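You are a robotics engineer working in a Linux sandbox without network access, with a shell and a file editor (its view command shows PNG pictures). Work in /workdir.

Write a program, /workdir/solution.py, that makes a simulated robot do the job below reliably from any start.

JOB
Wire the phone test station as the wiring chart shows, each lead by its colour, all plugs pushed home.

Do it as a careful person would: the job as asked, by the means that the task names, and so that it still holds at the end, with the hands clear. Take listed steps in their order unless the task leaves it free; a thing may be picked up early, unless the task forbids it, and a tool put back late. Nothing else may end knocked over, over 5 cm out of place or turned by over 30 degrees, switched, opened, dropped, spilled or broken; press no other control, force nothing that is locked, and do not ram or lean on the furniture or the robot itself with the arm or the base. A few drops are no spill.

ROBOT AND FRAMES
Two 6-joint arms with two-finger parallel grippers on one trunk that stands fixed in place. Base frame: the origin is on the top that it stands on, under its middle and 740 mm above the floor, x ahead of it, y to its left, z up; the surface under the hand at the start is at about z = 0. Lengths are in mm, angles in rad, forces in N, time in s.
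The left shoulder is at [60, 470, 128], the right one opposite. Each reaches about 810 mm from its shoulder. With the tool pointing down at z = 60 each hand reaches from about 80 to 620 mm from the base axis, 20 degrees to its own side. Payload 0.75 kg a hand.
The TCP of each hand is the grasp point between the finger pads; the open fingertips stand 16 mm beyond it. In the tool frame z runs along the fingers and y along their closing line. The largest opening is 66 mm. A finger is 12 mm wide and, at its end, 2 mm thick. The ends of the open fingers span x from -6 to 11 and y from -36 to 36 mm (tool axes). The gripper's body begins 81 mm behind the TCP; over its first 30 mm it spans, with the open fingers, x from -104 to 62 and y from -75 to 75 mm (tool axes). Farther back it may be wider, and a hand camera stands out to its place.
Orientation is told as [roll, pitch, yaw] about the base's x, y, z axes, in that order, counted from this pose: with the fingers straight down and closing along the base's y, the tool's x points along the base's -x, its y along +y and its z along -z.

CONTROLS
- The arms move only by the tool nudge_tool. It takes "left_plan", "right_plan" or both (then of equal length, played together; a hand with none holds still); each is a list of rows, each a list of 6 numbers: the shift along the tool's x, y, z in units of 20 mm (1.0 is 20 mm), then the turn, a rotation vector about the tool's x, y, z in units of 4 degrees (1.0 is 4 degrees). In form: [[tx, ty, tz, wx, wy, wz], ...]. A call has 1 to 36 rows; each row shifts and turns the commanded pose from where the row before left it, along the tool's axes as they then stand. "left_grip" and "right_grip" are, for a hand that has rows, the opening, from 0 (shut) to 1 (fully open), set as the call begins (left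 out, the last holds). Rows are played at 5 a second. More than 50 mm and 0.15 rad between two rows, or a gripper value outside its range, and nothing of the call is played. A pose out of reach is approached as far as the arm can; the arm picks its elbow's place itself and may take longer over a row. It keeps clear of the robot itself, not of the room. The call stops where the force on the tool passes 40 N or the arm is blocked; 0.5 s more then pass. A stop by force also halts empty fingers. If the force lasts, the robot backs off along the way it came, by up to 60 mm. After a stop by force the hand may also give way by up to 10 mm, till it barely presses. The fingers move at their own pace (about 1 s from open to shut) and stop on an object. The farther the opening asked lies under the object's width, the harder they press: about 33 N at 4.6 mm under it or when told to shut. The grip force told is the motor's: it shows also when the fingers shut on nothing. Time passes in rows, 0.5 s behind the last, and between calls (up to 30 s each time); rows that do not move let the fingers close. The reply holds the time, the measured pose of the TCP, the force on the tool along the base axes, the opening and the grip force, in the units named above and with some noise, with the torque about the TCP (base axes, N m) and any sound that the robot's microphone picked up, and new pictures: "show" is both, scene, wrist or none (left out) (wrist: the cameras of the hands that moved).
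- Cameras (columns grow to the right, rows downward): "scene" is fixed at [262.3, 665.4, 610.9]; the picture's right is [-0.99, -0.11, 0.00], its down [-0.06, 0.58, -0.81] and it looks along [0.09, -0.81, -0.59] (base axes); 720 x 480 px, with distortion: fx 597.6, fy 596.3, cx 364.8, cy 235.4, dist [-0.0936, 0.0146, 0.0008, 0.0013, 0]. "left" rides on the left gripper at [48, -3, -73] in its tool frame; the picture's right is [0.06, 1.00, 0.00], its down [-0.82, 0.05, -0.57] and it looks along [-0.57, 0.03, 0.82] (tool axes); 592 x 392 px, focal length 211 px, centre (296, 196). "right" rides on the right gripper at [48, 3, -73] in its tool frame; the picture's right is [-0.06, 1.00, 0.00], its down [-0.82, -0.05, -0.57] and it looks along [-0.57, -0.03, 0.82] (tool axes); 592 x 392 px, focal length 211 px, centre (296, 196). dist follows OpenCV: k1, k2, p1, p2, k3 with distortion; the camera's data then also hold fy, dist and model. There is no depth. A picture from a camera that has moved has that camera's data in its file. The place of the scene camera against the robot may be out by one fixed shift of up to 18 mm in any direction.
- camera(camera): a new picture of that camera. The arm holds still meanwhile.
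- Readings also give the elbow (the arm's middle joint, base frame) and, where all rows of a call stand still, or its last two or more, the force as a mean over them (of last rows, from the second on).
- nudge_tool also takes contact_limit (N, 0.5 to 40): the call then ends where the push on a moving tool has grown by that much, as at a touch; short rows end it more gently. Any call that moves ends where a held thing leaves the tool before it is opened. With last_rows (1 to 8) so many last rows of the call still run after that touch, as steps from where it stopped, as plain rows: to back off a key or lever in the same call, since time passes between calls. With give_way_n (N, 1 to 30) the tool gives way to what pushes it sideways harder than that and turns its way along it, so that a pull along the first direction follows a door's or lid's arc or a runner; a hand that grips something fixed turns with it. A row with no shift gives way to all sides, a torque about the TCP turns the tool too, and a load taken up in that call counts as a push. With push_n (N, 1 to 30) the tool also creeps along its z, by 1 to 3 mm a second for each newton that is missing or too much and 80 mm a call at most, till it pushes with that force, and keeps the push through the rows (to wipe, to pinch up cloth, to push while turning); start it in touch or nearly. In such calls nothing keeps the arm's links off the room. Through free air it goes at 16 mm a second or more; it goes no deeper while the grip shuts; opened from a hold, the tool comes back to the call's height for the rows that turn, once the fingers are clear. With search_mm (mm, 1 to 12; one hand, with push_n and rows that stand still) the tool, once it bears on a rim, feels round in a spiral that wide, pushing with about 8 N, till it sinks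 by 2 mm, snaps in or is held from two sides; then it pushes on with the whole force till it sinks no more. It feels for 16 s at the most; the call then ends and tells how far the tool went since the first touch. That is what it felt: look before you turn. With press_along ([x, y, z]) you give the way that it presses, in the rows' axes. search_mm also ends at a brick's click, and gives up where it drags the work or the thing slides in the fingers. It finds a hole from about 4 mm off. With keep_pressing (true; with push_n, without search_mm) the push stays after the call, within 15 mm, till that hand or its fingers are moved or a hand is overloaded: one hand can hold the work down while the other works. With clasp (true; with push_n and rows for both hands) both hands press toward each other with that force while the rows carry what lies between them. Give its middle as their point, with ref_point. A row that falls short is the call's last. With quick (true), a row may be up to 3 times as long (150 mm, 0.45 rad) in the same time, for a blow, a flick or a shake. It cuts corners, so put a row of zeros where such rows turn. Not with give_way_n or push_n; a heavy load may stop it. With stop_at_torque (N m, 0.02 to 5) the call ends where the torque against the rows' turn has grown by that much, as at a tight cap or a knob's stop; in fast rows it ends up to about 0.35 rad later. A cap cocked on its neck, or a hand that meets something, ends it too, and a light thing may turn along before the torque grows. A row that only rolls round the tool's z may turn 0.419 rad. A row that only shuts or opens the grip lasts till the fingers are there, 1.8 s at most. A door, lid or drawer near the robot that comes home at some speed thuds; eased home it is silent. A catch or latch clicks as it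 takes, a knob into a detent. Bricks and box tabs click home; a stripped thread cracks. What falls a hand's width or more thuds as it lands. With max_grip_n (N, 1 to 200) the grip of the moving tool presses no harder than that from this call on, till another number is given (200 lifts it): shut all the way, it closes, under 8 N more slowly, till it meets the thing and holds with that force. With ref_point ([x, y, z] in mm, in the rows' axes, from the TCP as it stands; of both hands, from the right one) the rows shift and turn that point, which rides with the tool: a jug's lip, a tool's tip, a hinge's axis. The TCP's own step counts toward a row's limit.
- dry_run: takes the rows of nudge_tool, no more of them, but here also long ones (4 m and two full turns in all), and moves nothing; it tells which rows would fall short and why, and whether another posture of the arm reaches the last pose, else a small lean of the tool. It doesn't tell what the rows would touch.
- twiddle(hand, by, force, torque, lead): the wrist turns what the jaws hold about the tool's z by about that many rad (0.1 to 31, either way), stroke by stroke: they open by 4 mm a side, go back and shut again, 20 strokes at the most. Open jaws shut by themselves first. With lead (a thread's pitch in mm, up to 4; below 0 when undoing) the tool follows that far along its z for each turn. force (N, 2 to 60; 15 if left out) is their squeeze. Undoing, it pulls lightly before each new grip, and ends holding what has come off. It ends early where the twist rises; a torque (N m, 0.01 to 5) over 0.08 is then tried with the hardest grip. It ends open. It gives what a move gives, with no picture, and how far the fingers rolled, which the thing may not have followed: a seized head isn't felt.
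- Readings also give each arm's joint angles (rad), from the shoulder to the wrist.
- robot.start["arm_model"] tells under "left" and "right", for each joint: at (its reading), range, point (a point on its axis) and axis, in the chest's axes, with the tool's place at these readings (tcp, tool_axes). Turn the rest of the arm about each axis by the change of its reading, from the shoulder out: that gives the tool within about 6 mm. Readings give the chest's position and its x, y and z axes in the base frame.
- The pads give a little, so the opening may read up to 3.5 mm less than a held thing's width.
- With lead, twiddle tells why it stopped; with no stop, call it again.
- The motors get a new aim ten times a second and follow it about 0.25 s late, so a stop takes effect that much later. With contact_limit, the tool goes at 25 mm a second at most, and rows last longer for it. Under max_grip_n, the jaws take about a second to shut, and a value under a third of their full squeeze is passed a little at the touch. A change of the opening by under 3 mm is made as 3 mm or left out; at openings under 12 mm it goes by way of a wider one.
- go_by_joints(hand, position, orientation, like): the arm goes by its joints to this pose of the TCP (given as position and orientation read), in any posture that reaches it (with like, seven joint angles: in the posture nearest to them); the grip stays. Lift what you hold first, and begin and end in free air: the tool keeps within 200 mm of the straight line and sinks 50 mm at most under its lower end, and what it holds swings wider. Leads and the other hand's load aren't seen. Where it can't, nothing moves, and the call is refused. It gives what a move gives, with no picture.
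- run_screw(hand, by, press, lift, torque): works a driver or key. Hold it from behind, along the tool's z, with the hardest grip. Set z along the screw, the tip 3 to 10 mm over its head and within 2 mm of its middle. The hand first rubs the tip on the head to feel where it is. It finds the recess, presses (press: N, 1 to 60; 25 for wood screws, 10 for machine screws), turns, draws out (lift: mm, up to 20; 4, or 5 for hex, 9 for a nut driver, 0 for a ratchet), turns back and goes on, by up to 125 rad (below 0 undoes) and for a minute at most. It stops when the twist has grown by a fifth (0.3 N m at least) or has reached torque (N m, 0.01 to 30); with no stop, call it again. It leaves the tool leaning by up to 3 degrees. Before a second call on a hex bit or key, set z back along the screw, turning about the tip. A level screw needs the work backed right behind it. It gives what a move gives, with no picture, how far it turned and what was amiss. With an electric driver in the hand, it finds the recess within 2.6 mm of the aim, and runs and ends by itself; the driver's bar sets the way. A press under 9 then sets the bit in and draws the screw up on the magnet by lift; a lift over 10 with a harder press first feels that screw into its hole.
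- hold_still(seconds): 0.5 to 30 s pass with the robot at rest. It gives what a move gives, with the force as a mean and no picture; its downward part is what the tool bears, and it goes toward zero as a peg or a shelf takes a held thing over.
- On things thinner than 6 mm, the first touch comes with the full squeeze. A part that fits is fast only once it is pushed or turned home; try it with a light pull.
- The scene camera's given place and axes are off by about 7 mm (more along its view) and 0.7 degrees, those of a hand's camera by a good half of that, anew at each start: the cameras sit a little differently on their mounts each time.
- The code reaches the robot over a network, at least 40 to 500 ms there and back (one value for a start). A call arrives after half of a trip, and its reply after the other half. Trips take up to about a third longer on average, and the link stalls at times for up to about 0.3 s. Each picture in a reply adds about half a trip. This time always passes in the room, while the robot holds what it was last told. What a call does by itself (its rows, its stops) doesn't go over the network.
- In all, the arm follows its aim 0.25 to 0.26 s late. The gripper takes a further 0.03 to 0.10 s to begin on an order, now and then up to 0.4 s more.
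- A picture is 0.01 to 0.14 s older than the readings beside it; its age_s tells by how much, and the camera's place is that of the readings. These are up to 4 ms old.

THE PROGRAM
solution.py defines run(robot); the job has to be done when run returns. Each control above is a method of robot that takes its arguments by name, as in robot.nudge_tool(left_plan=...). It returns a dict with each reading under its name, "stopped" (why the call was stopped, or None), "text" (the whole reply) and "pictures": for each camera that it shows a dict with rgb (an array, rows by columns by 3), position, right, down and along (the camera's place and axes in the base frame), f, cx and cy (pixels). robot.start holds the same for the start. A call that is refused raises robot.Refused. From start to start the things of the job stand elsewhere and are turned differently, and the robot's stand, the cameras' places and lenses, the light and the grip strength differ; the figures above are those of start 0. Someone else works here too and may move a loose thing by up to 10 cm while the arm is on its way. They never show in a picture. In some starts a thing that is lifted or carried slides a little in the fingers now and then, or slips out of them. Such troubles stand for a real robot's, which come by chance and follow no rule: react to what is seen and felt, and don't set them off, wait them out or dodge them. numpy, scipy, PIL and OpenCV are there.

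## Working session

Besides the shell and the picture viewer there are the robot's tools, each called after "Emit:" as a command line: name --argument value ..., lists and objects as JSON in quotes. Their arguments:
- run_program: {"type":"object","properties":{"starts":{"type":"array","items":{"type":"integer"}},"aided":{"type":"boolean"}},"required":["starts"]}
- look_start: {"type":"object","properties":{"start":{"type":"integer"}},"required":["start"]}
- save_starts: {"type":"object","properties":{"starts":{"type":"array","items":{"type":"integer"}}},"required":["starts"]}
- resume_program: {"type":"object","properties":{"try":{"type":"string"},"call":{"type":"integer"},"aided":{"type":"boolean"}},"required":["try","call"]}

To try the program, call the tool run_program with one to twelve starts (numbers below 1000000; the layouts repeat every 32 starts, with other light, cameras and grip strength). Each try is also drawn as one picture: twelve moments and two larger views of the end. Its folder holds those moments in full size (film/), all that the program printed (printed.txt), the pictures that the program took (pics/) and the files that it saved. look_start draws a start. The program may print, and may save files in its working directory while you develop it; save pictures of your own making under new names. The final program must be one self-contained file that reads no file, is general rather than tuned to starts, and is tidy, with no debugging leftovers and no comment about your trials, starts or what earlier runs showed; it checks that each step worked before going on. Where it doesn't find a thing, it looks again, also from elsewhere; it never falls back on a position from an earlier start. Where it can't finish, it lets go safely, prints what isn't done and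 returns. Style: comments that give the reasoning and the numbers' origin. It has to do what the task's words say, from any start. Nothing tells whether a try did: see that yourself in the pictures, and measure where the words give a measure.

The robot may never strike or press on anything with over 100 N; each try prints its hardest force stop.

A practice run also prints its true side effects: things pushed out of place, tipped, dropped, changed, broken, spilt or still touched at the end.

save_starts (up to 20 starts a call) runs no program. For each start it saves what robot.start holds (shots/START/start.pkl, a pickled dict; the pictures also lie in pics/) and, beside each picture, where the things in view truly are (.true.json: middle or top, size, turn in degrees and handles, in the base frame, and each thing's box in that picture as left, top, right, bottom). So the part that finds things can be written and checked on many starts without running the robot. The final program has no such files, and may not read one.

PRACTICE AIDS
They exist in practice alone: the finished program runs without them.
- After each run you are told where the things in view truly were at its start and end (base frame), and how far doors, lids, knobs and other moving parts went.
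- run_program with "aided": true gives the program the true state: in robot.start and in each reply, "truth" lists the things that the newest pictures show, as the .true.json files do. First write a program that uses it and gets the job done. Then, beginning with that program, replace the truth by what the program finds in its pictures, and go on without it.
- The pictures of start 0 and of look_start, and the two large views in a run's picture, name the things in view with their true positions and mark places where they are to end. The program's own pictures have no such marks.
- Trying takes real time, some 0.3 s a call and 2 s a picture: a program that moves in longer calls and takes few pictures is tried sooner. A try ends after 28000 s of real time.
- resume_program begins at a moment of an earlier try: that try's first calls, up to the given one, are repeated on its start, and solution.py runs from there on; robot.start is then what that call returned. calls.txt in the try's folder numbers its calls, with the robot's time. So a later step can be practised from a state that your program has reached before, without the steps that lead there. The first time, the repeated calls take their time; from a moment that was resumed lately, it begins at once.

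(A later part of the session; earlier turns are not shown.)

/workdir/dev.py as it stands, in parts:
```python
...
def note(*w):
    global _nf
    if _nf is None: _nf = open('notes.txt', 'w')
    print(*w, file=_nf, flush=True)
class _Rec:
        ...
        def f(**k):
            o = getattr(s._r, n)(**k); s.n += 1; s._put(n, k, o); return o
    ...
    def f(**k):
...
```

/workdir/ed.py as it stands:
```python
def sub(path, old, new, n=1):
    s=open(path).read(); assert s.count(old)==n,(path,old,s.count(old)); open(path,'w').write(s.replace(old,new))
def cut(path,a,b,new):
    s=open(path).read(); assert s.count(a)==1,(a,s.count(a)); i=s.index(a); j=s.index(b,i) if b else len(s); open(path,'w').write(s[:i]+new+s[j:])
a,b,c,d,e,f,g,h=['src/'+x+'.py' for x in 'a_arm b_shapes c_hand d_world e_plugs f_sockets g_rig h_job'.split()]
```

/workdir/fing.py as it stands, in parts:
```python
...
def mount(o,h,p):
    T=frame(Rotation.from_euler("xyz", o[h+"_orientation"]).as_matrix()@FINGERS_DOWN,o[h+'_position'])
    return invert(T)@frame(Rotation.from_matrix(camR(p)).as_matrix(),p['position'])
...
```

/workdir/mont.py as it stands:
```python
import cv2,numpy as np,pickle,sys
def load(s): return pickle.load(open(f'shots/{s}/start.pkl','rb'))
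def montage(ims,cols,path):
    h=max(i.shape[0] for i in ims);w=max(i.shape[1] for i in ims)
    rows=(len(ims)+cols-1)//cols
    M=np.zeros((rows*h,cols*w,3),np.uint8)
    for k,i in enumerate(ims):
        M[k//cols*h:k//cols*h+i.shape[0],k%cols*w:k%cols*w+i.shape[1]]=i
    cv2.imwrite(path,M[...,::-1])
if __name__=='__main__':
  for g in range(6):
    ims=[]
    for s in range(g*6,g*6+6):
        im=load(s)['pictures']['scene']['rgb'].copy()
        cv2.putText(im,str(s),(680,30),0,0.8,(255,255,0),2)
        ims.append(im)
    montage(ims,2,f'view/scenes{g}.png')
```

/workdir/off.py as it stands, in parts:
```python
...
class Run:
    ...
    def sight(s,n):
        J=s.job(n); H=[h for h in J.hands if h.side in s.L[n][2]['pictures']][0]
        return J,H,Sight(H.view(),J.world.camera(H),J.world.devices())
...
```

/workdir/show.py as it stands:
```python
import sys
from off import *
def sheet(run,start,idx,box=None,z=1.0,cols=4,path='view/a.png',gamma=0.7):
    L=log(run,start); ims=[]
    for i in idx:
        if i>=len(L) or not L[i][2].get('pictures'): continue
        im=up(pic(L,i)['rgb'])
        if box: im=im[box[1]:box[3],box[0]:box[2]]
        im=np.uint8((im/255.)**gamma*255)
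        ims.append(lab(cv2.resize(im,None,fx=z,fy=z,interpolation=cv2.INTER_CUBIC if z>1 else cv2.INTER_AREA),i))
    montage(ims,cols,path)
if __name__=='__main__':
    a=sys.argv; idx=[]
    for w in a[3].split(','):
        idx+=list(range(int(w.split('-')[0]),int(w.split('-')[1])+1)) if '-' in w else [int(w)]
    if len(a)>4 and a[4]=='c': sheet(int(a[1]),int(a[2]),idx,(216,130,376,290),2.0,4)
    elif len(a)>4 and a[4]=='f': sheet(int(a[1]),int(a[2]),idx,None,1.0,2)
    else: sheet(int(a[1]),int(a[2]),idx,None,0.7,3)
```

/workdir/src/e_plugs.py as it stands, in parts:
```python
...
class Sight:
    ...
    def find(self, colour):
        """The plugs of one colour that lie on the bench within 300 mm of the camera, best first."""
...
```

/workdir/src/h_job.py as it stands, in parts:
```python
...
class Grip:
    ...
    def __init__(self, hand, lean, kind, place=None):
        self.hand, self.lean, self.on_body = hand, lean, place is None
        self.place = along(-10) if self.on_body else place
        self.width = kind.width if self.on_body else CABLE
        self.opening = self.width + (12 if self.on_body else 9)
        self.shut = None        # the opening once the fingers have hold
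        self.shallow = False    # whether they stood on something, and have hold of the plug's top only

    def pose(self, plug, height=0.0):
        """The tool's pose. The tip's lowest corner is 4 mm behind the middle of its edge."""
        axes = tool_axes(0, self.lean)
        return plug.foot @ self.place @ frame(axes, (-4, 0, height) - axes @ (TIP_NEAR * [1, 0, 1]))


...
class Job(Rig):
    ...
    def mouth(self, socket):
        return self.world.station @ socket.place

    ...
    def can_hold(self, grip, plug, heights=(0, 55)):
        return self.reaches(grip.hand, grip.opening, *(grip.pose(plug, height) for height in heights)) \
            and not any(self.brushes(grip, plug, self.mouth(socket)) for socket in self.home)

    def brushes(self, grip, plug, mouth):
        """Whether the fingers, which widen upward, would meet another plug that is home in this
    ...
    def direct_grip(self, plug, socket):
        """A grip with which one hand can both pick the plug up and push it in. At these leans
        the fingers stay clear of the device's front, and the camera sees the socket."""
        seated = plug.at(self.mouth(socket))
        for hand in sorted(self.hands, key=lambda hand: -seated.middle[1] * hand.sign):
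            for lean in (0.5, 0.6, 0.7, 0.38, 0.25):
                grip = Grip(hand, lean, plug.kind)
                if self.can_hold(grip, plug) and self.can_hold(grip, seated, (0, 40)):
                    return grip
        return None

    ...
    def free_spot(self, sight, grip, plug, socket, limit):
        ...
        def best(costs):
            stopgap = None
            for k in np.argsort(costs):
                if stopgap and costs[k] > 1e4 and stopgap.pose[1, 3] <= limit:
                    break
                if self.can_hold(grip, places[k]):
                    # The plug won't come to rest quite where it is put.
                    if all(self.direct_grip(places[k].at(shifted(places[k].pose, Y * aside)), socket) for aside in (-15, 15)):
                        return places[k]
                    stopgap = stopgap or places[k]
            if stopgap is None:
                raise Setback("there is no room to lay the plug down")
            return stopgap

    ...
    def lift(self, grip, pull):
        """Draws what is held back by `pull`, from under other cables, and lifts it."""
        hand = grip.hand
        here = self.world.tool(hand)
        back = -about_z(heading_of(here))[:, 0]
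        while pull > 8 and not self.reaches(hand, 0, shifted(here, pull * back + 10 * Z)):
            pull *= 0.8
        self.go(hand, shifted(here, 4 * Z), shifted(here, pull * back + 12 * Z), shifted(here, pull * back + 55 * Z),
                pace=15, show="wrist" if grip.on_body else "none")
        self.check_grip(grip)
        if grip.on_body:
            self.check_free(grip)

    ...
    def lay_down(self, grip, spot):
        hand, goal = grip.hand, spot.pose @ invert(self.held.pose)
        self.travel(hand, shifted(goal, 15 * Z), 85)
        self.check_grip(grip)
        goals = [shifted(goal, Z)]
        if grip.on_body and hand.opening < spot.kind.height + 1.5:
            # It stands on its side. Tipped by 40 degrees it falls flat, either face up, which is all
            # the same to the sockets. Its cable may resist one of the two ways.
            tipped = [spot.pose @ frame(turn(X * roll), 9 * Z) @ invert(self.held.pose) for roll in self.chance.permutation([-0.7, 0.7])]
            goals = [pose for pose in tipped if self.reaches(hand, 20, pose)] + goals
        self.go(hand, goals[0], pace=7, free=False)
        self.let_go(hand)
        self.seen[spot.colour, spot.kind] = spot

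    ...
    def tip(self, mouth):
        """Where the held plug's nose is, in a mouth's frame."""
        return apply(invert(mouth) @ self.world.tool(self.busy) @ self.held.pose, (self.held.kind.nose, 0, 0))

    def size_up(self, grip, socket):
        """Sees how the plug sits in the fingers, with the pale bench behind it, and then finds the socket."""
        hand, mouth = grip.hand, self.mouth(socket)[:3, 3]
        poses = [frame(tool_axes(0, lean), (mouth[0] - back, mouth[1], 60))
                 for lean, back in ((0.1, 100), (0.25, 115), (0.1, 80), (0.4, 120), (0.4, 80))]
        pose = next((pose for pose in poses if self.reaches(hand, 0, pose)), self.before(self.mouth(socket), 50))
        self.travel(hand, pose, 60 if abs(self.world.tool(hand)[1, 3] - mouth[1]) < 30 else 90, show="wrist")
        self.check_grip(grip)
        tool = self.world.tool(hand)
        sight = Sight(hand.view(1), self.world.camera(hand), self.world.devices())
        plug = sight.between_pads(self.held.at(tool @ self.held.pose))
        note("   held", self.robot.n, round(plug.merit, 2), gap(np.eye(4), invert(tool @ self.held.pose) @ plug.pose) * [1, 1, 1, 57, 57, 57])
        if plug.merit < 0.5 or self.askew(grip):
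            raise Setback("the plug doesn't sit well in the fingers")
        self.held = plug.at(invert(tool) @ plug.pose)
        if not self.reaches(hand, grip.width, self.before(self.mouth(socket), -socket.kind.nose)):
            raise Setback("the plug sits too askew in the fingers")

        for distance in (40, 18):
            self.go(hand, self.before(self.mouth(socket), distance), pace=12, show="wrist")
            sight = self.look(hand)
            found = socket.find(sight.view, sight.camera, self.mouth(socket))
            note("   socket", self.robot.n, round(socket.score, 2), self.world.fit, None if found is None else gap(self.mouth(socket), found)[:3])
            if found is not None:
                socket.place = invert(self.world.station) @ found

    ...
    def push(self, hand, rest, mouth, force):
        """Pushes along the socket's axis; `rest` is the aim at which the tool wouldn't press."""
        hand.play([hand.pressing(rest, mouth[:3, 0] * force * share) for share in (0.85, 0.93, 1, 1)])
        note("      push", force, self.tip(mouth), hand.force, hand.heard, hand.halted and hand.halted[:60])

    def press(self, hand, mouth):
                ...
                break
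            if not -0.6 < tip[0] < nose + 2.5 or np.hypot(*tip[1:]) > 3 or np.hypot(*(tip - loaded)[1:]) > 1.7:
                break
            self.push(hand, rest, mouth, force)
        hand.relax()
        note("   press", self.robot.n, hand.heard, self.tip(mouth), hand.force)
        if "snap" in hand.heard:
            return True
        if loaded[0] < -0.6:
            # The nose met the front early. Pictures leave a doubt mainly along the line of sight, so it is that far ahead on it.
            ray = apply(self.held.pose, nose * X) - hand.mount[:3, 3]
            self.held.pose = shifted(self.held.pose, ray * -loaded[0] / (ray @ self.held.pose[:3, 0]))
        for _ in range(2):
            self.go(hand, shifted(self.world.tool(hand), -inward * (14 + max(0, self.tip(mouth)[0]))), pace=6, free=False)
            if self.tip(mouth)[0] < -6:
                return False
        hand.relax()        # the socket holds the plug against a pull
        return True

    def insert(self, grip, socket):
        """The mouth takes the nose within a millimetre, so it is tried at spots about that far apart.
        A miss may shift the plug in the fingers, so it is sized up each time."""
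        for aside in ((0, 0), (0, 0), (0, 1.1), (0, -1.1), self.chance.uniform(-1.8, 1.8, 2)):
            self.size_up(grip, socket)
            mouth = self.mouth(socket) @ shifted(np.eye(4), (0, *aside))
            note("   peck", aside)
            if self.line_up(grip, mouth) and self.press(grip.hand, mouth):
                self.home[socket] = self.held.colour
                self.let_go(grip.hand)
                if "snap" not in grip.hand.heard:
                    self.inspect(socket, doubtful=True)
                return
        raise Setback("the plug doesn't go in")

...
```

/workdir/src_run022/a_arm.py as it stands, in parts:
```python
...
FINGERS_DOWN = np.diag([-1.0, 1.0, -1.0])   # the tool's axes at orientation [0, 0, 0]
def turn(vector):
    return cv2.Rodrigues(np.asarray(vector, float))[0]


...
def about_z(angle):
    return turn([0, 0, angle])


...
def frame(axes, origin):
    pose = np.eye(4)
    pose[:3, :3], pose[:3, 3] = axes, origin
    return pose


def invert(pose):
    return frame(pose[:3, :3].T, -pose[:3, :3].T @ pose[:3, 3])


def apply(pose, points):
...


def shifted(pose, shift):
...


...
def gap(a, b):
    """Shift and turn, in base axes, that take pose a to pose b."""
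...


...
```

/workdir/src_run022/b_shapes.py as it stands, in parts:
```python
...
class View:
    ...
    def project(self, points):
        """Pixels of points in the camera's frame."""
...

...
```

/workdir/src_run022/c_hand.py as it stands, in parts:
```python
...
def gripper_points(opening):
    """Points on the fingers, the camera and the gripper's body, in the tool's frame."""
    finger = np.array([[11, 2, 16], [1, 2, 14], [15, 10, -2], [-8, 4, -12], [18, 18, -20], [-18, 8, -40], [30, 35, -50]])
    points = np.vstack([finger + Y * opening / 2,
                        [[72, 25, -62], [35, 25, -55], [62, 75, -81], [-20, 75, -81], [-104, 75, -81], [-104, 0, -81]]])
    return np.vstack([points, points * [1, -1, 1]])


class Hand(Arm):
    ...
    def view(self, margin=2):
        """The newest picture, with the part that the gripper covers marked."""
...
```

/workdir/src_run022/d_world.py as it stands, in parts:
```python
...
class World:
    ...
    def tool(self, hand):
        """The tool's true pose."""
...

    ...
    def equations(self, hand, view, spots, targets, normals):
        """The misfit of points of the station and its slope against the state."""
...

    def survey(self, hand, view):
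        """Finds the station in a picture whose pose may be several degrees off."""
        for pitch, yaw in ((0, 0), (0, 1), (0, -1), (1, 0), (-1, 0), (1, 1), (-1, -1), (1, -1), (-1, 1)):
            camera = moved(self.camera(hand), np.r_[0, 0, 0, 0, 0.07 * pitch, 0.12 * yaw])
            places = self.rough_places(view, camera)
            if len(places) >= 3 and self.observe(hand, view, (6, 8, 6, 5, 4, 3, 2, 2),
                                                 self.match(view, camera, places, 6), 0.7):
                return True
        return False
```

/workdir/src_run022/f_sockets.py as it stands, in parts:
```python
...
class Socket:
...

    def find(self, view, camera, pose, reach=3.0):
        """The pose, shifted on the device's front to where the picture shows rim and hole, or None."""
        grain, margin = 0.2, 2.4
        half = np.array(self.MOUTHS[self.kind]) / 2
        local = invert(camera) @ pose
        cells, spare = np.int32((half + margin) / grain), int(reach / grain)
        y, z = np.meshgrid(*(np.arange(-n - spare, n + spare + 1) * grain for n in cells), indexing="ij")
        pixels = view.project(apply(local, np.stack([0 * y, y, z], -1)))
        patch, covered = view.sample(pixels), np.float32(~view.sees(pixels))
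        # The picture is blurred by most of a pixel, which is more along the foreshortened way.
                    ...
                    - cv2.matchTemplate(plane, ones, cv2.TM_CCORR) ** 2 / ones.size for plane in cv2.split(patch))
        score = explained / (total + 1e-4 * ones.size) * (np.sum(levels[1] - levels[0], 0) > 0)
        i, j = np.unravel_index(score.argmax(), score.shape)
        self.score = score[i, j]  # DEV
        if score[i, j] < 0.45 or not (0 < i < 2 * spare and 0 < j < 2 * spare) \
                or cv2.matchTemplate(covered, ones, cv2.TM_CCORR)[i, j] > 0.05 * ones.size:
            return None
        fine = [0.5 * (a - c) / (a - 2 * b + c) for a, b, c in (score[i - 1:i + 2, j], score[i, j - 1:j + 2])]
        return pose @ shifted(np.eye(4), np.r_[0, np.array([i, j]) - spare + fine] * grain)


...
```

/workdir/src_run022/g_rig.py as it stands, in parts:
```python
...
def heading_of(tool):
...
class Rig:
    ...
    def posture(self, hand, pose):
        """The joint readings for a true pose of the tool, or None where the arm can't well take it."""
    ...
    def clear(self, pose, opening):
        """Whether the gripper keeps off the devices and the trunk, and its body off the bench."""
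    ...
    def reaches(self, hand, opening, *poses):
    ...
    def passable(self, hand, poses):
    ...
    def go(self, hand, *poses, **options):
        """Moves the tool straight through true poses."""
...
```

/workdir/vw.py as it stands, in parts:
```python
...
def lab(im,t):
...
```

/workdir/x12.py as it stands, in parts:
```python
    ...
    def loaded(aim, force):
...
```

View /workdir/view/a.png

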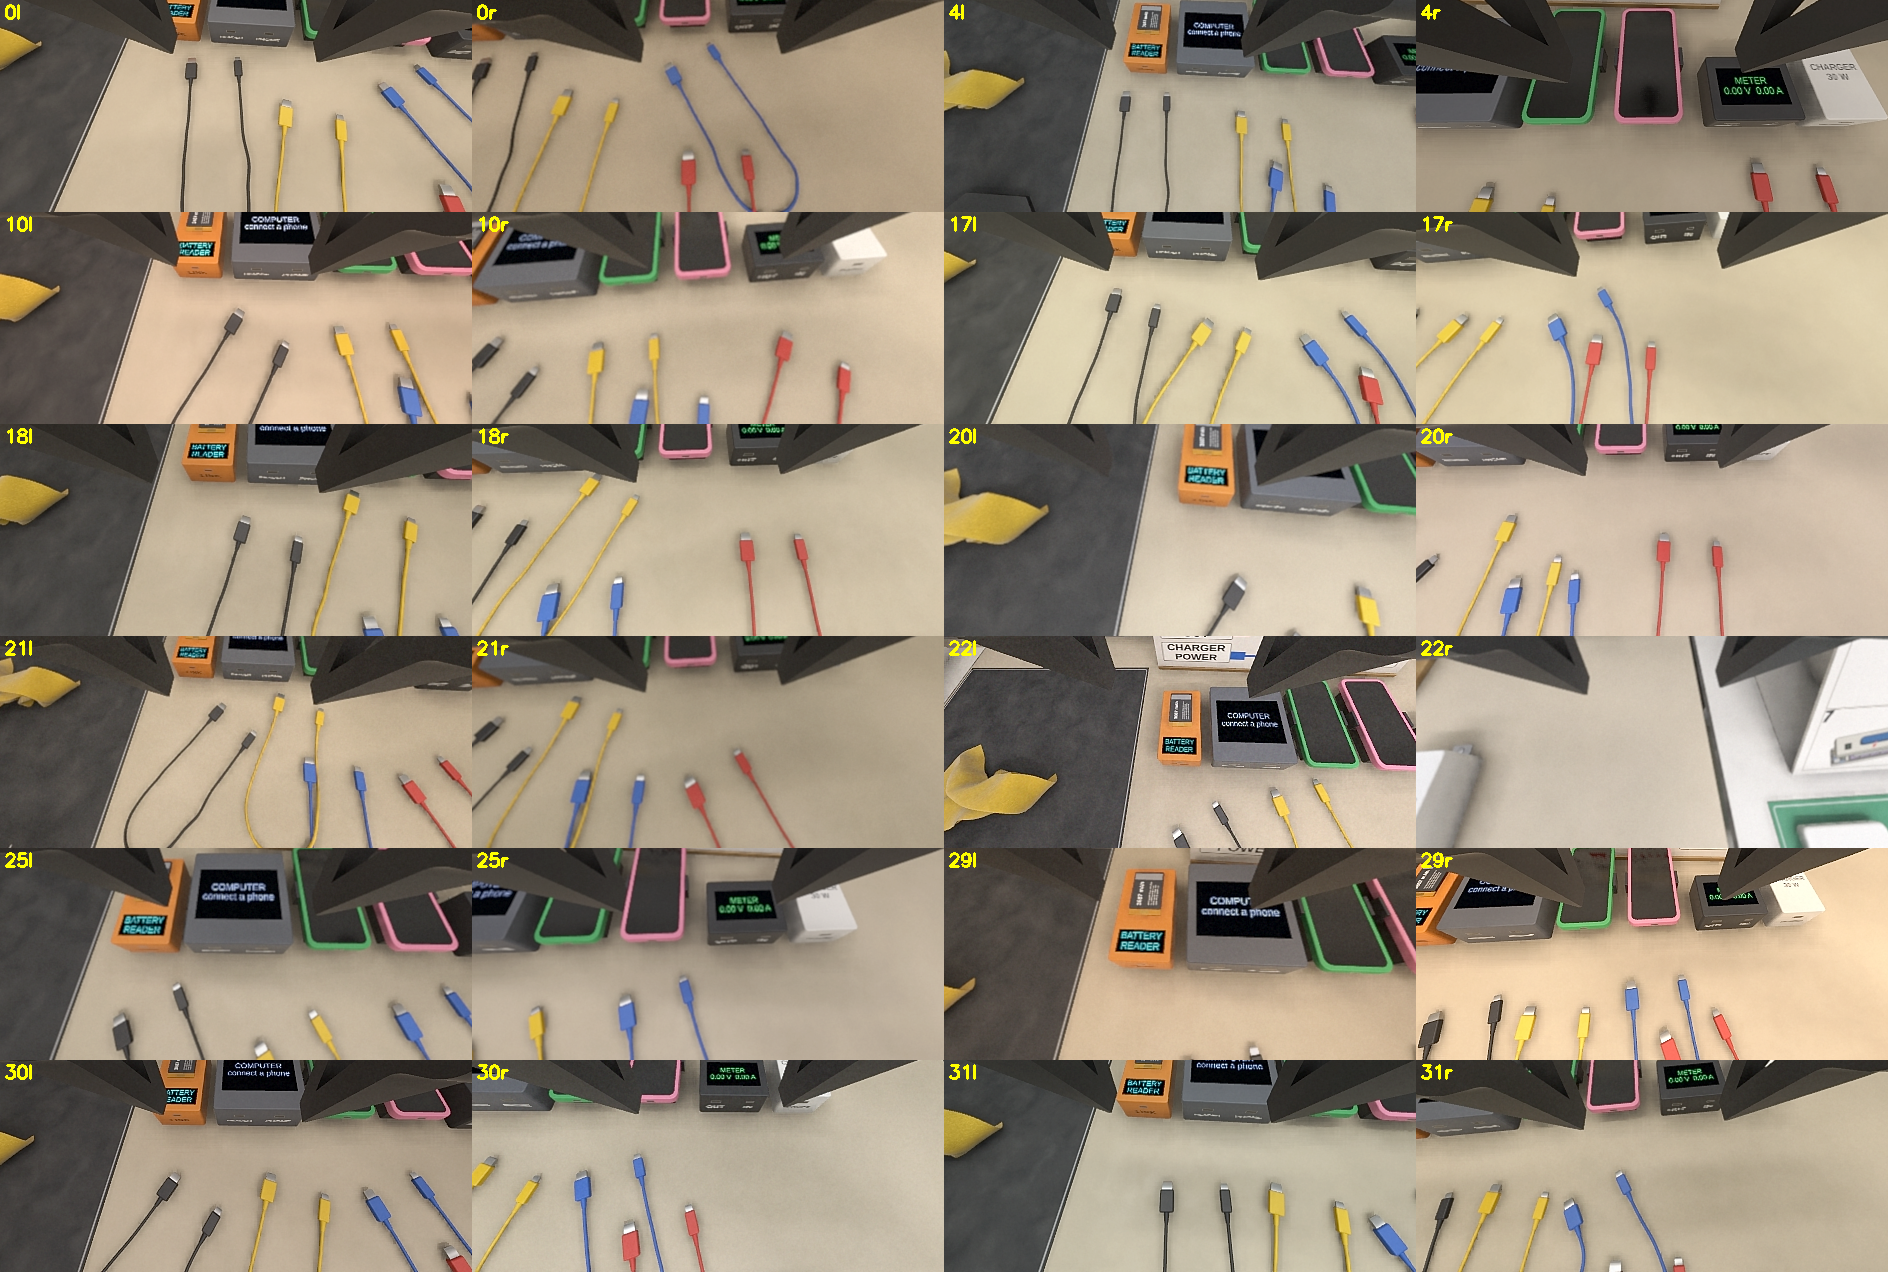

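```bash
cd /workdir && cat > ov2.py <<'E'
import pickle,sys,cv2,numpy as np
from vw import montage,lab
ims=[]
for s in map(int,sys.argv[1:]):
    st=pickle.load(open(f'shots/{s}/start.pkl','rb')); im=st['pictures']['scene']['rgb']; f=im.astype(float)
    b=(f[...,2]>f[...,0]*1.5)&(f[...,2]>f[...,1]*1.2)&(f[...,2]>60); b[:, :150]=0
    n,l,stt,c=cv2.connectedComponentsWithStats(cv2.dilate(np.uint8(b),np.ones((5,5)))); k=1+stt[1:,4].argmax(); x,y=np.int32(c[k])
    im=np.pad(im,((100,100),(100,100),(0,0)))[y+100-70:y+100+70,x+100-95:x+100+115]
    ims.append(lab(cv2.resize(np.uint8((im/255.)**.8*255),None,fx=3,fy=3,interpolation=cv2.INTER_CUBIC),s))
montage(ims,3,'view/a.png')
E
python3 ov2.py 0 4 10 17 18 20 21 22 25 29 30 31
```

```text
(no output)
```

View /workdir/view/a.png

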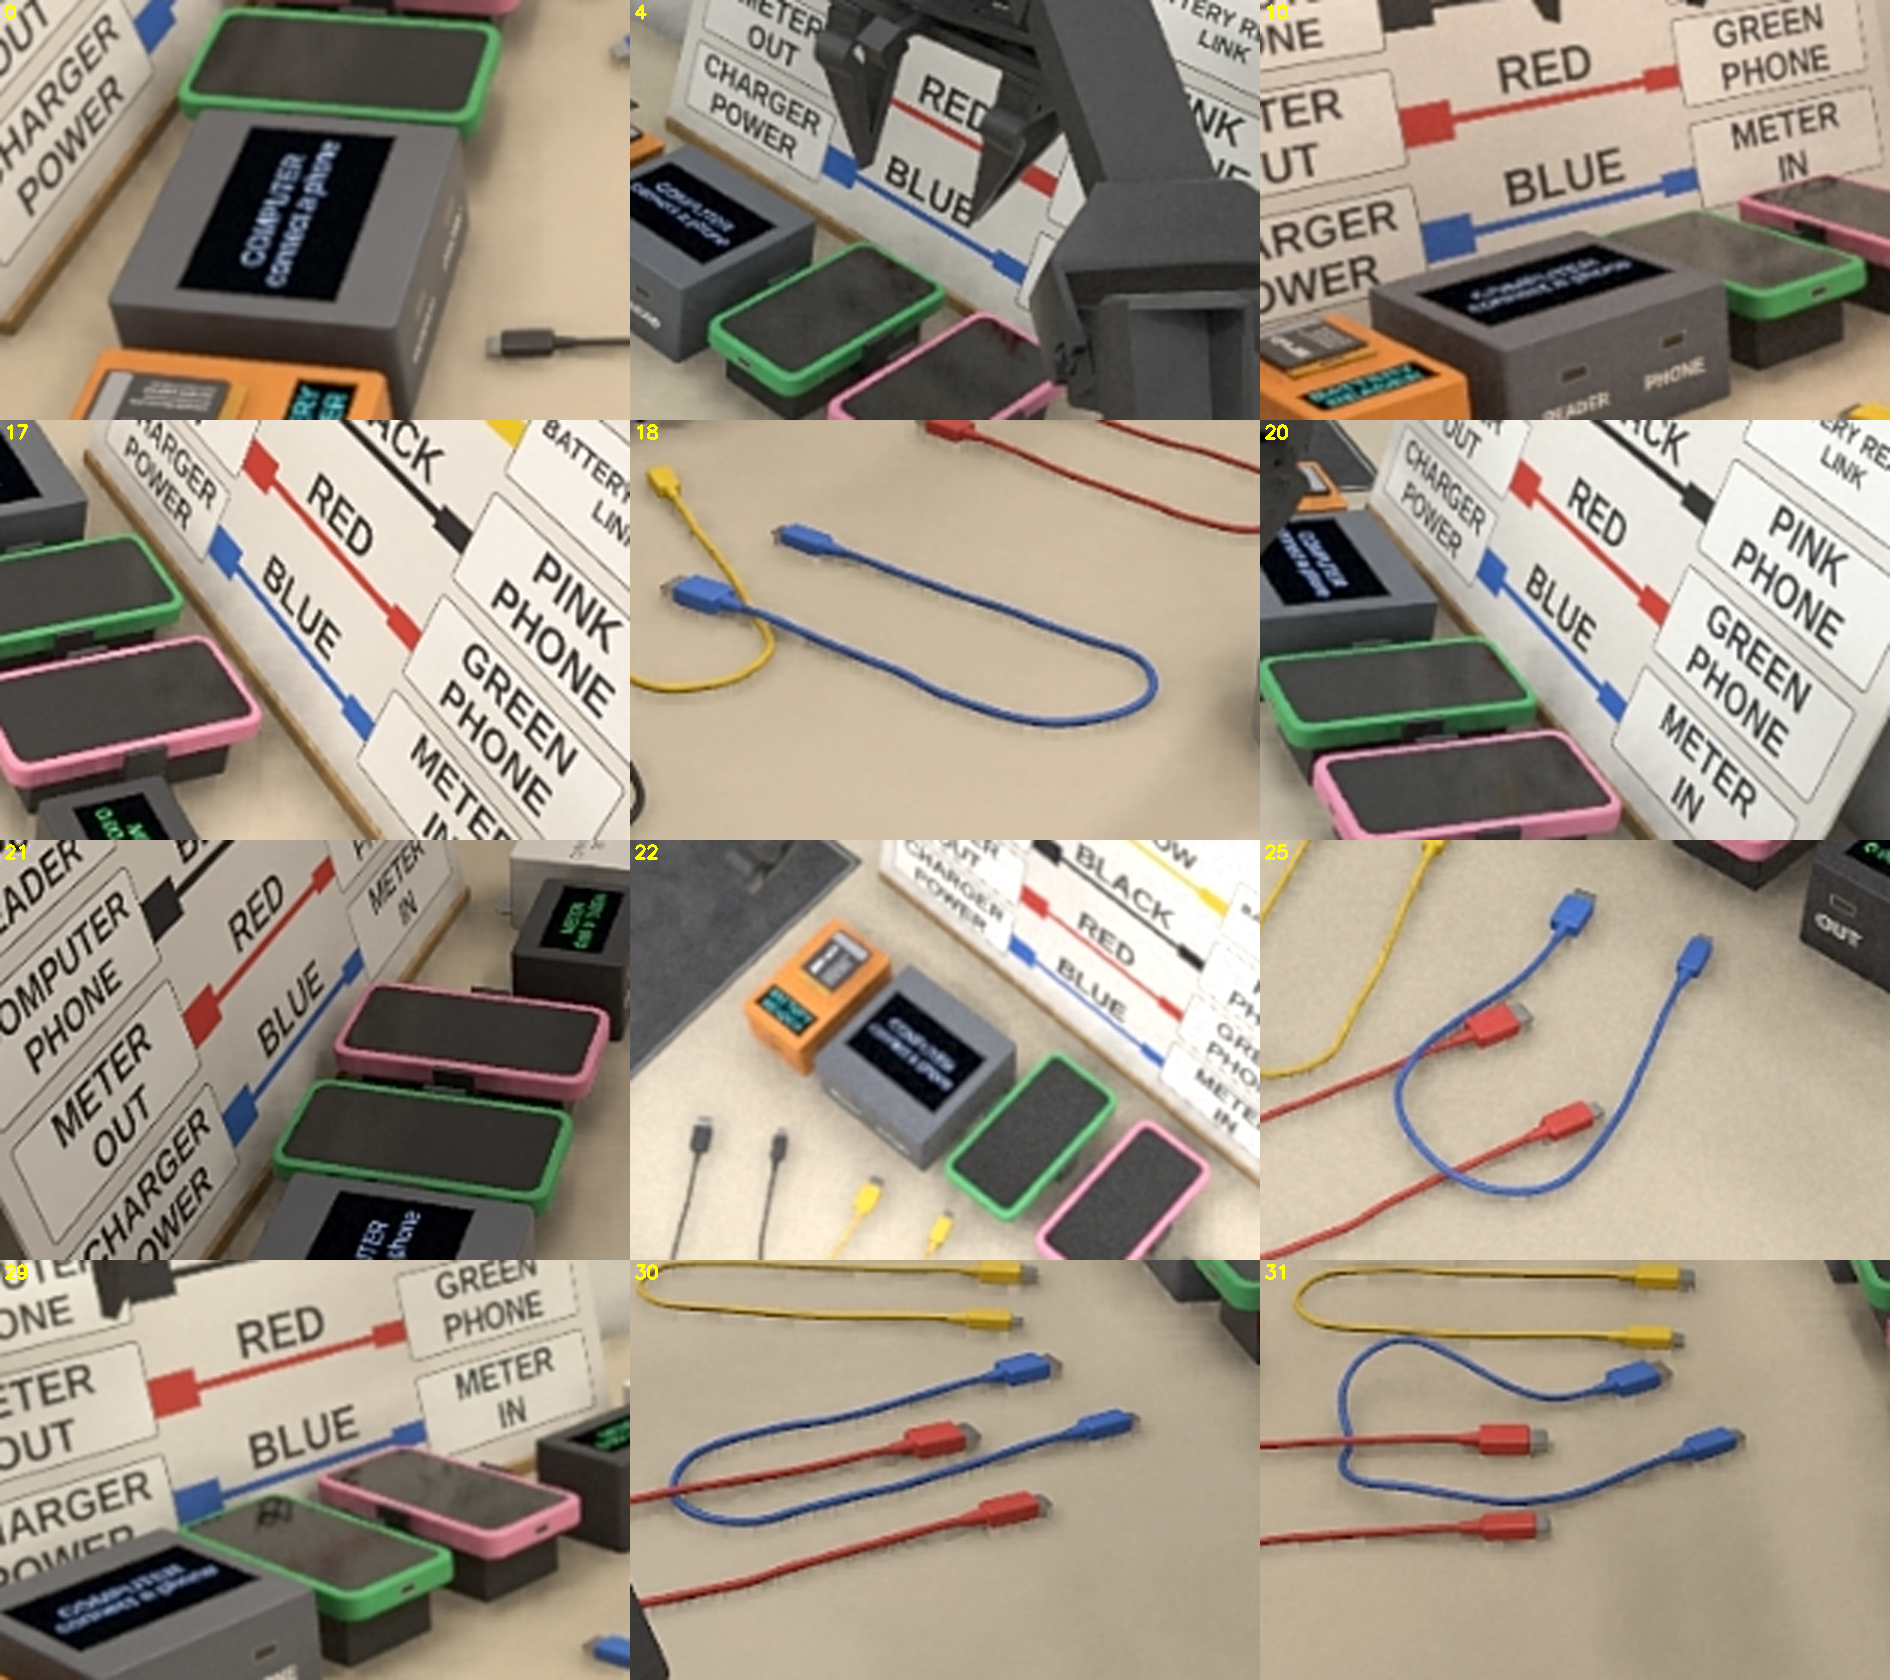

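```bash
cd /workdir && awk '/^pass black/{p=1} /^325 red/{p=0} p' runs/022_start12/notes.txt | grep -v "nose\|push\|down\|peck\|load\|wiggle\|socket\|free\|pull\|look\|saw\|held" | cut -c1-130 | head -90; python3 show.py 22 12 81,97,126,141,161,176,189,217,218,221,232,247,248,251,278,296,297,298
```

```text
pass black yellow -85
81 black pink phone [397. 143.] 25 merit 0.81 crossed 0 None 
   shift grip left 0.3 [-10.   0.] 1.0 41
   spot [302. -97.] -46
   hover 83 0.88 [ 0.5 -0.3  0.1 -0.5 -0.2  0. ] (113, 140)
   close 86 0.76 [-0.7  0.   0.9  0.1  0.8  0.2]
   shut 90 11.2 [-1.   0.8 -0.6] [-2.5  1.8  7.5]
97 black pink phone [305. -95.] -72 merit 0.69 crossed 1 ('right', 0.5) 
   hover 98 0.53 [-0.4  4.1 -0.   1.3 -0.6  0.3] (84, 112)
   close 101 0.55 [ 0.   0.3 -0.5  0.1 -0.3  0.4]
   shut 104 11.2 [ 0.5 -0.7 -0.6] [0.6 1.5 5.2]
   press 120 snap [ 6.7  0.  -0.1] [2.2 1.3 0.1]
126 black computer PHONE [273.  43.] 61 merit 0.97 crossed 0 None PARK -84
   shift grip left 0.3 [-10.   0.] 1.0 41
   spot [273. -96.] -46
   hover 128 0.95 [-0.3 -2.4 -0.1 -0.4  0.2  0.1] (62, 74)
   close 131 0.79 [ 0.3  0.2 -0.1 -1.8  1.  -0.2]
   shut 134 16.0 [-3.5  0.2 -0.3] [-1.4  1.5  7.4]
141 black computer PHONE [330. -57.] -1 merit 0.92 crossed 0 None PARK -84
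   shift grip right 0.3 [-10.   0.] 5.3 15
   spot [ 271. -215.] 23
   hover 144 0.89 [-0.3 -0.1 -0.  -0.3  1.  -0.1] (179, 191)
   close 147 0.74 [ 0.  -0.  -0.1 -0.   2.2 -0. ]
   shut 151 16.0 [ 0.3 -1.3 -0.3] [-1.1 -0.5  4.9]
161 yellow computer READER [ 368. -112.] 27 merit 0.87 crossed 0 None 
   shift grip right 0.3 [-10.   0.] 1.6 41
   spot [345. -15.] 0
   hover 163 0.9 [ 0.1  0.1 -0.  -0.5  0.3 -0.3] (182, 192)
   close 166 0.97 [ 0.   0.1 -0.3 -0.5  1.   0.1]
   shut 169 16.0 [ 1.3 -2.9 -0.2] [-1.6 -3.1  6.6]
176 yellow computer READER [354. -16.] 38 merit 0.86 crossed 0 None 
   shift grip left -0.1 [-10.   0.] 1.0 41
   spot [315.  90.] 0
   hover 177 0.94 [-0.1  0.5 -0.   0.6 -0.2 -0.2] (139, 159)
   close 180 0.96 [-0.2 -0.1  0.1  0.6  0.3  0.1]
   shut 183 16.0 [-1.4  1.6  1.4] [-1.4  2.7  7.4]
189 yellow computer READER [325.  91.] 38 merit 0.87 crossed 0 ('left', 0.5) 
   hover 190 0.91 [ 0.4 -0.4 -0.1 -0.9  0.5  0.1] (105, 127)
   close 193 0.96 [ 0.1  0.1 -1.1 -1.5  0.8  0. ]
   shut 197 16.0 [-0.5 -0.3 -0.2] [-1.2 -0.4  3.6]
   press 212 snap [ 8.3  0.2 -0.7] [ 1.3 -0.8  0.1]
217 yellow battery reader LINK [439. -46.] -22 merit 0.7 crossed 0 ('left', 0.7) 
   hover 219 0.7 [-0.1 -0.4  0.1  0.3 -0.1 -0.3] (156, 191)
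SETBACK 221 something is in the fingers' way
225 yellow battery reader LINK [439. -46.] -22 merit 0.69 crossed 0 ('left', 0.7) 
   shift grip right 0.1 [-10.   0.] 81.0 17
   spot [316.  41.] 23
   hover 227 0.82 [-0.2 -0.2  0.1 -0.1  0.6 -0.4] (131, 139)
SETBACK 229 something is in the fingers' way
232 yellow battery reader LINK [439. -46.] -22 merit 0.67 crossed 0 ('left', 0.7) 
   shift grip left 0.45 [-39.   0.] 113.9 17
   spot [330. 165.] 0
   hover 235 0.63 [ 0.  -0.4 -0.  -0.2  0.  -0.4] (140, 157)
   shut 241 2.4 [1.6 1.1 0.8] [-2.   2.5  6.1]
247 yellow battery reader LINK [320. 170.] 44 merit 0.74 crossed 0 ('left', 0.5) 
   hover 248 0.37 [6.3 6.  0.  2.  2.2 2.3] (39, 41)
   close 251 0.16 [-5.2 -5.2  0.1 -1.4 -2.   6.7]
SETBACK 251 the plug isn't between the fingers
254 yellow battery reader LINK [320. 169.] 47 merit 0.79 crossed 0 ('left', 0.5) 
   shift grip left 0.3 [-10.   0.] 81.0 41
   spot [285. 210.] 0
   hover 255 0.42 [ 0.7 -0.1  0.  -0.5 -0.  -2.8] (39, 39)
   close 258 0.19 [-0.1 -2.9  0.8  1.1  1.3  7.2]
SETBACK 258 the plug isn't between the fingers
261 yellow battery reader LINK [320. 166.] 48 merit 0.86 crossed 0 ('left', 0.5) 
   shift grip left 0.05 [-39.  -0.] 113.9 41
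   spot [285. 210.] 0
   hover 262 0.39 [ 0.2 -0.2  0.  -2.9 -2.5 -5.4] (43, 43)
   shut 268 0.0 [ 1.5 -1.3  3.1] [ 0.1 -0.4  9. ]
SETBACK 268 the fingers are 0.0 mm apart on a thing 3.5 mm wide
271 yellow battery reader LINK [336. 160.] 41 merit 0.87 crossed 0 ('left', 0.5) 
   hover 272 0.34 [ 0.   0.5 -0.  -1.4 -1.4  1.3] (61, 63)
   close 275 0.16 [-4.2 -0.1 -0.2 -1.2 -0.9  0.3]
SETBACK 275 the plug isn't between the fingers
278 yellow battery reader LINK [335. 160.] 36 merit 0.76 crossed 0 ('left', 0.5) 
   shift grip left 0.3 [-10.   0.] 81.0 41
   spot [300. 195.] 0
   hover 279 0.52 [ 0.5 -0.1  0.   2.7  2.1 -1.5] (73, 74)
   close 282 0.3 [-0.2 -1.2  0.7  1.8  1.6  0.4]
   shut 287 11.2 [-0.9  0.9 -0.5] [-2.8  1.5  7.4]
```

View /workdir/view/a.png

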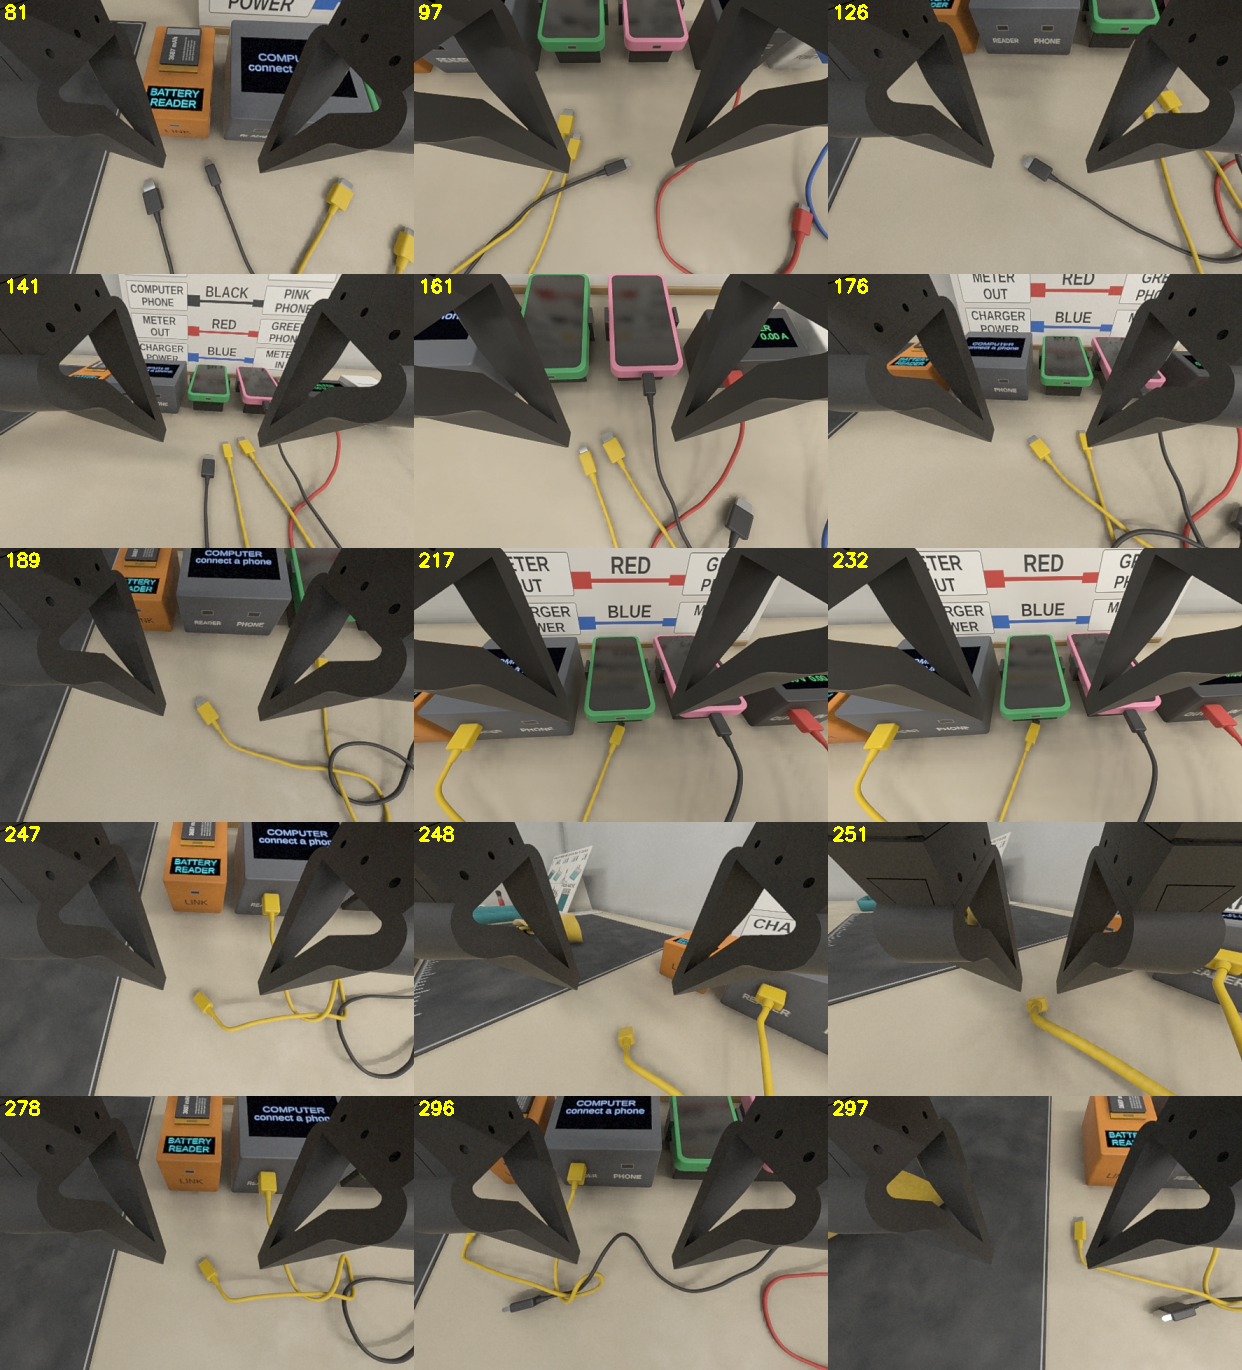

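```bash
cd /workdir && python3 - <<'E'
from ed import *
# 1. sockets pin the map
sub(d,'''    def survey(self, hand, view):
        """Finds the station in a picture''','''    def pin(self, hand, view, spot, pixel):
        """Makes the map put a spot of the station right at this pixel."""
        off, slope = self.equations(hand, view, np.array([spot, spot]), pixel, np.eye(2))
        gain = self.spread @ slope.T @ np.linalg.inv(slope @ self.spread @ slope.T + 0.002 * np.eye(2))
        self.state, self.spread = self.state - gain @ off, self.spread - gain @ slope @ self.spread

    def survey(self, hand, view):
        """Finds the station in a picture''')
sub(f,'''    def find(self, view, camera, pose, reach=3.0):
        """The pose, shifted on the device's front to where the picture shows rim and hole, or None."""''','''    def find(self, view, camera, pose, reach=6.0):
        """The pixel where the picture shows rim and hole, within `reach` of this pose, or None."""''')
sub(f,'''        return pose @ shifted(np.eye(4), np.r_[0, np.array([i, j]) - spare + fine] * grain)''','''        self.moved = (np.array([i, j]) - spare + fine) * grain  # DEV
        return view.project(apply(local, np.r_[0, np.array([i, j]) - spare + fine] * grain))''')
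sub(h,'''None if found is None else gap(self.mouth(socket), found)[:3])''','''None if found is None else socket.moved)''')
sub(h,'''                socket.place = invert(self.world.station) @ found''','''                self.world.pin(hand, sight.view, socket.place[:3, 3], found)''')
# 2. contact corrections
cut(h,'''        if loaded[0] < -0.6:
            # The nose met''','''        for _ in range(2):
            self.go(hand, shifted(self.world.tool(hand), -inward''','''        if not -0.6 < loaded[0] < 2.2:
            # The nose met the front early or late. Under this load it should have read 0.5 mm.
            self.farther(hand, np.clip(0.5 - loaded[0], -4, 4))
''')
sub(h,'''    def size_up(self, grip, socket):''','''    def farther(self, hand, ahead):
        """Takes the held plug to be that much farther ahead. Pictures leave a doubt mainly along
        the line of sight, so it is moved along that."""
        ray = apply(self.held.pose, self.held.kind.nose * X) - hand.mount[:3, 3]
        self.held.pose = shifted(self.held.pose, ray * ahead / (ray @ self.held.pose[:3, 0]))

    def size_up(self, grip, socket):''')
sub(h,'''        for aside in ((0, 0), (0, 0), (0, 1.1)''','''        self.farther(grip.hand, 1.0)      # the mean by which noses meet the front earlier than seen
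        for aside in ((0, 0), (0, 0), (0, 1.1)''')
# 3. note
sub(h,'''note("      push", force, self.tip(mouth), hand.force''','''note("      push", force, self.held and self.tip(mouth), hand.force''')
# 4. tipping
cut(h,'''            # It stands on its side. Tipped''','''        self.go(hand, goals[0], pace=7''','''            # It stands on its side. Tipped by 50 degrees it falls flat, either face up, which is all the same
            # to the sockets. Its cable may resist one of the two ways. Without lean the gripper clears the bench.
            rolls = np.r_[self.chance.permutation([-0.9, 0.9]), self.chance.permutation([-0.7, 0.7])]
            tipped = [frame(about_z(spot.heading) @ turn(X * roll) @ FINGERS_DOWN, spot.middle + 24 * Z) for roll in rolls]
            goals = [pose for pose in tipped if self.reaches(hand, 20, pose) and self.passable(hand, [pose])] + goals
            note("   tip", len(goals))
''')
# 7. denser finger points, slanted approach
cut(c,'''    finger = np.array([[11, 2, 16]''','''    points = np.vstack([finger''','''    finger = np.vstack([np.linspace((11, 2, 16), (18, 18, -20), 4), np.linspace((1, 2, 14), (-18, 8, -40), 5), (30, 35, -50)])
''')
sub(h,'''        self.shut = None        # the opening''','''        self.slant = 0.0        # how far the hand comes from behind, for each mm that it comes down
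        self.shut = None        # the opening''')
sub(h,'''frame(axes, (-4, 0, height) - axes''','''frame(axes, (-4 - self.slant * max(height - 12, 0), 0, height) - axes''')
sub(h,'''        return self.reaches(grip.hand, grip.opening, *(grip.pose(plug, height) for height in heights)) \\
            and not any(self.brushes(grip, plug, self.mouth(socket)) for socket in self.home)
''','''        """Whether the hand can come down on the lead; under a phone's edge it has to come at a slant."""
        for grip.slant in (0.0, 0.7):
            if all(self.clear(grip.pose(plug, height), grip.opening) for height in np.linspace(*heights, 5)):
                return all(self.posture(grip.hand, grip.pose(plug, height)) is not None for height in heights) \\
                    and not any(self.brushes(grip, plug, self.mouth(socket)) for socket in self.home)
        return False
''')
sub(h,'''if self.can_hold(grip, plug) and self.can_hold(grip, seated, (0, 40)):''','''if self.can_hold(grip, plug) and self.can_hold(copy.copy(grip), seated, (0, 40)):''')
sub(h,'''                if self.can_hold(grip, places[k]):''','''                if self.can_hold(copy.copy(grip), places[k]):''')
sub(h,'''        back = -about_z(heading_of(here))[:, 0]
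''','''        back, pull = -about_z(heading_of(here))[:, 0], max(pull, 40 * grip.slant)
''')
E
grep -n "slant" src/h_job.py
```

```text
21:        self.slant = 0.0        # how far the hand comes from behind, for each mm that it comes down
28:        return plug.foot @ self.place @ frame(axes, (-4 - self.slant * max(height - 12, 0), 0, height) - axes @ (TIP_NEAR * [1, 0, 1]))
92:        """Whether the hand can come down on the lead; under a phone's edge it has to come at a slant."""
93:        for grip.slant in (0.0, 0.7):
253:        back, pull = -about_z(heading_of(here))[:, 0], max(pull, 40 * grip.slant)
```

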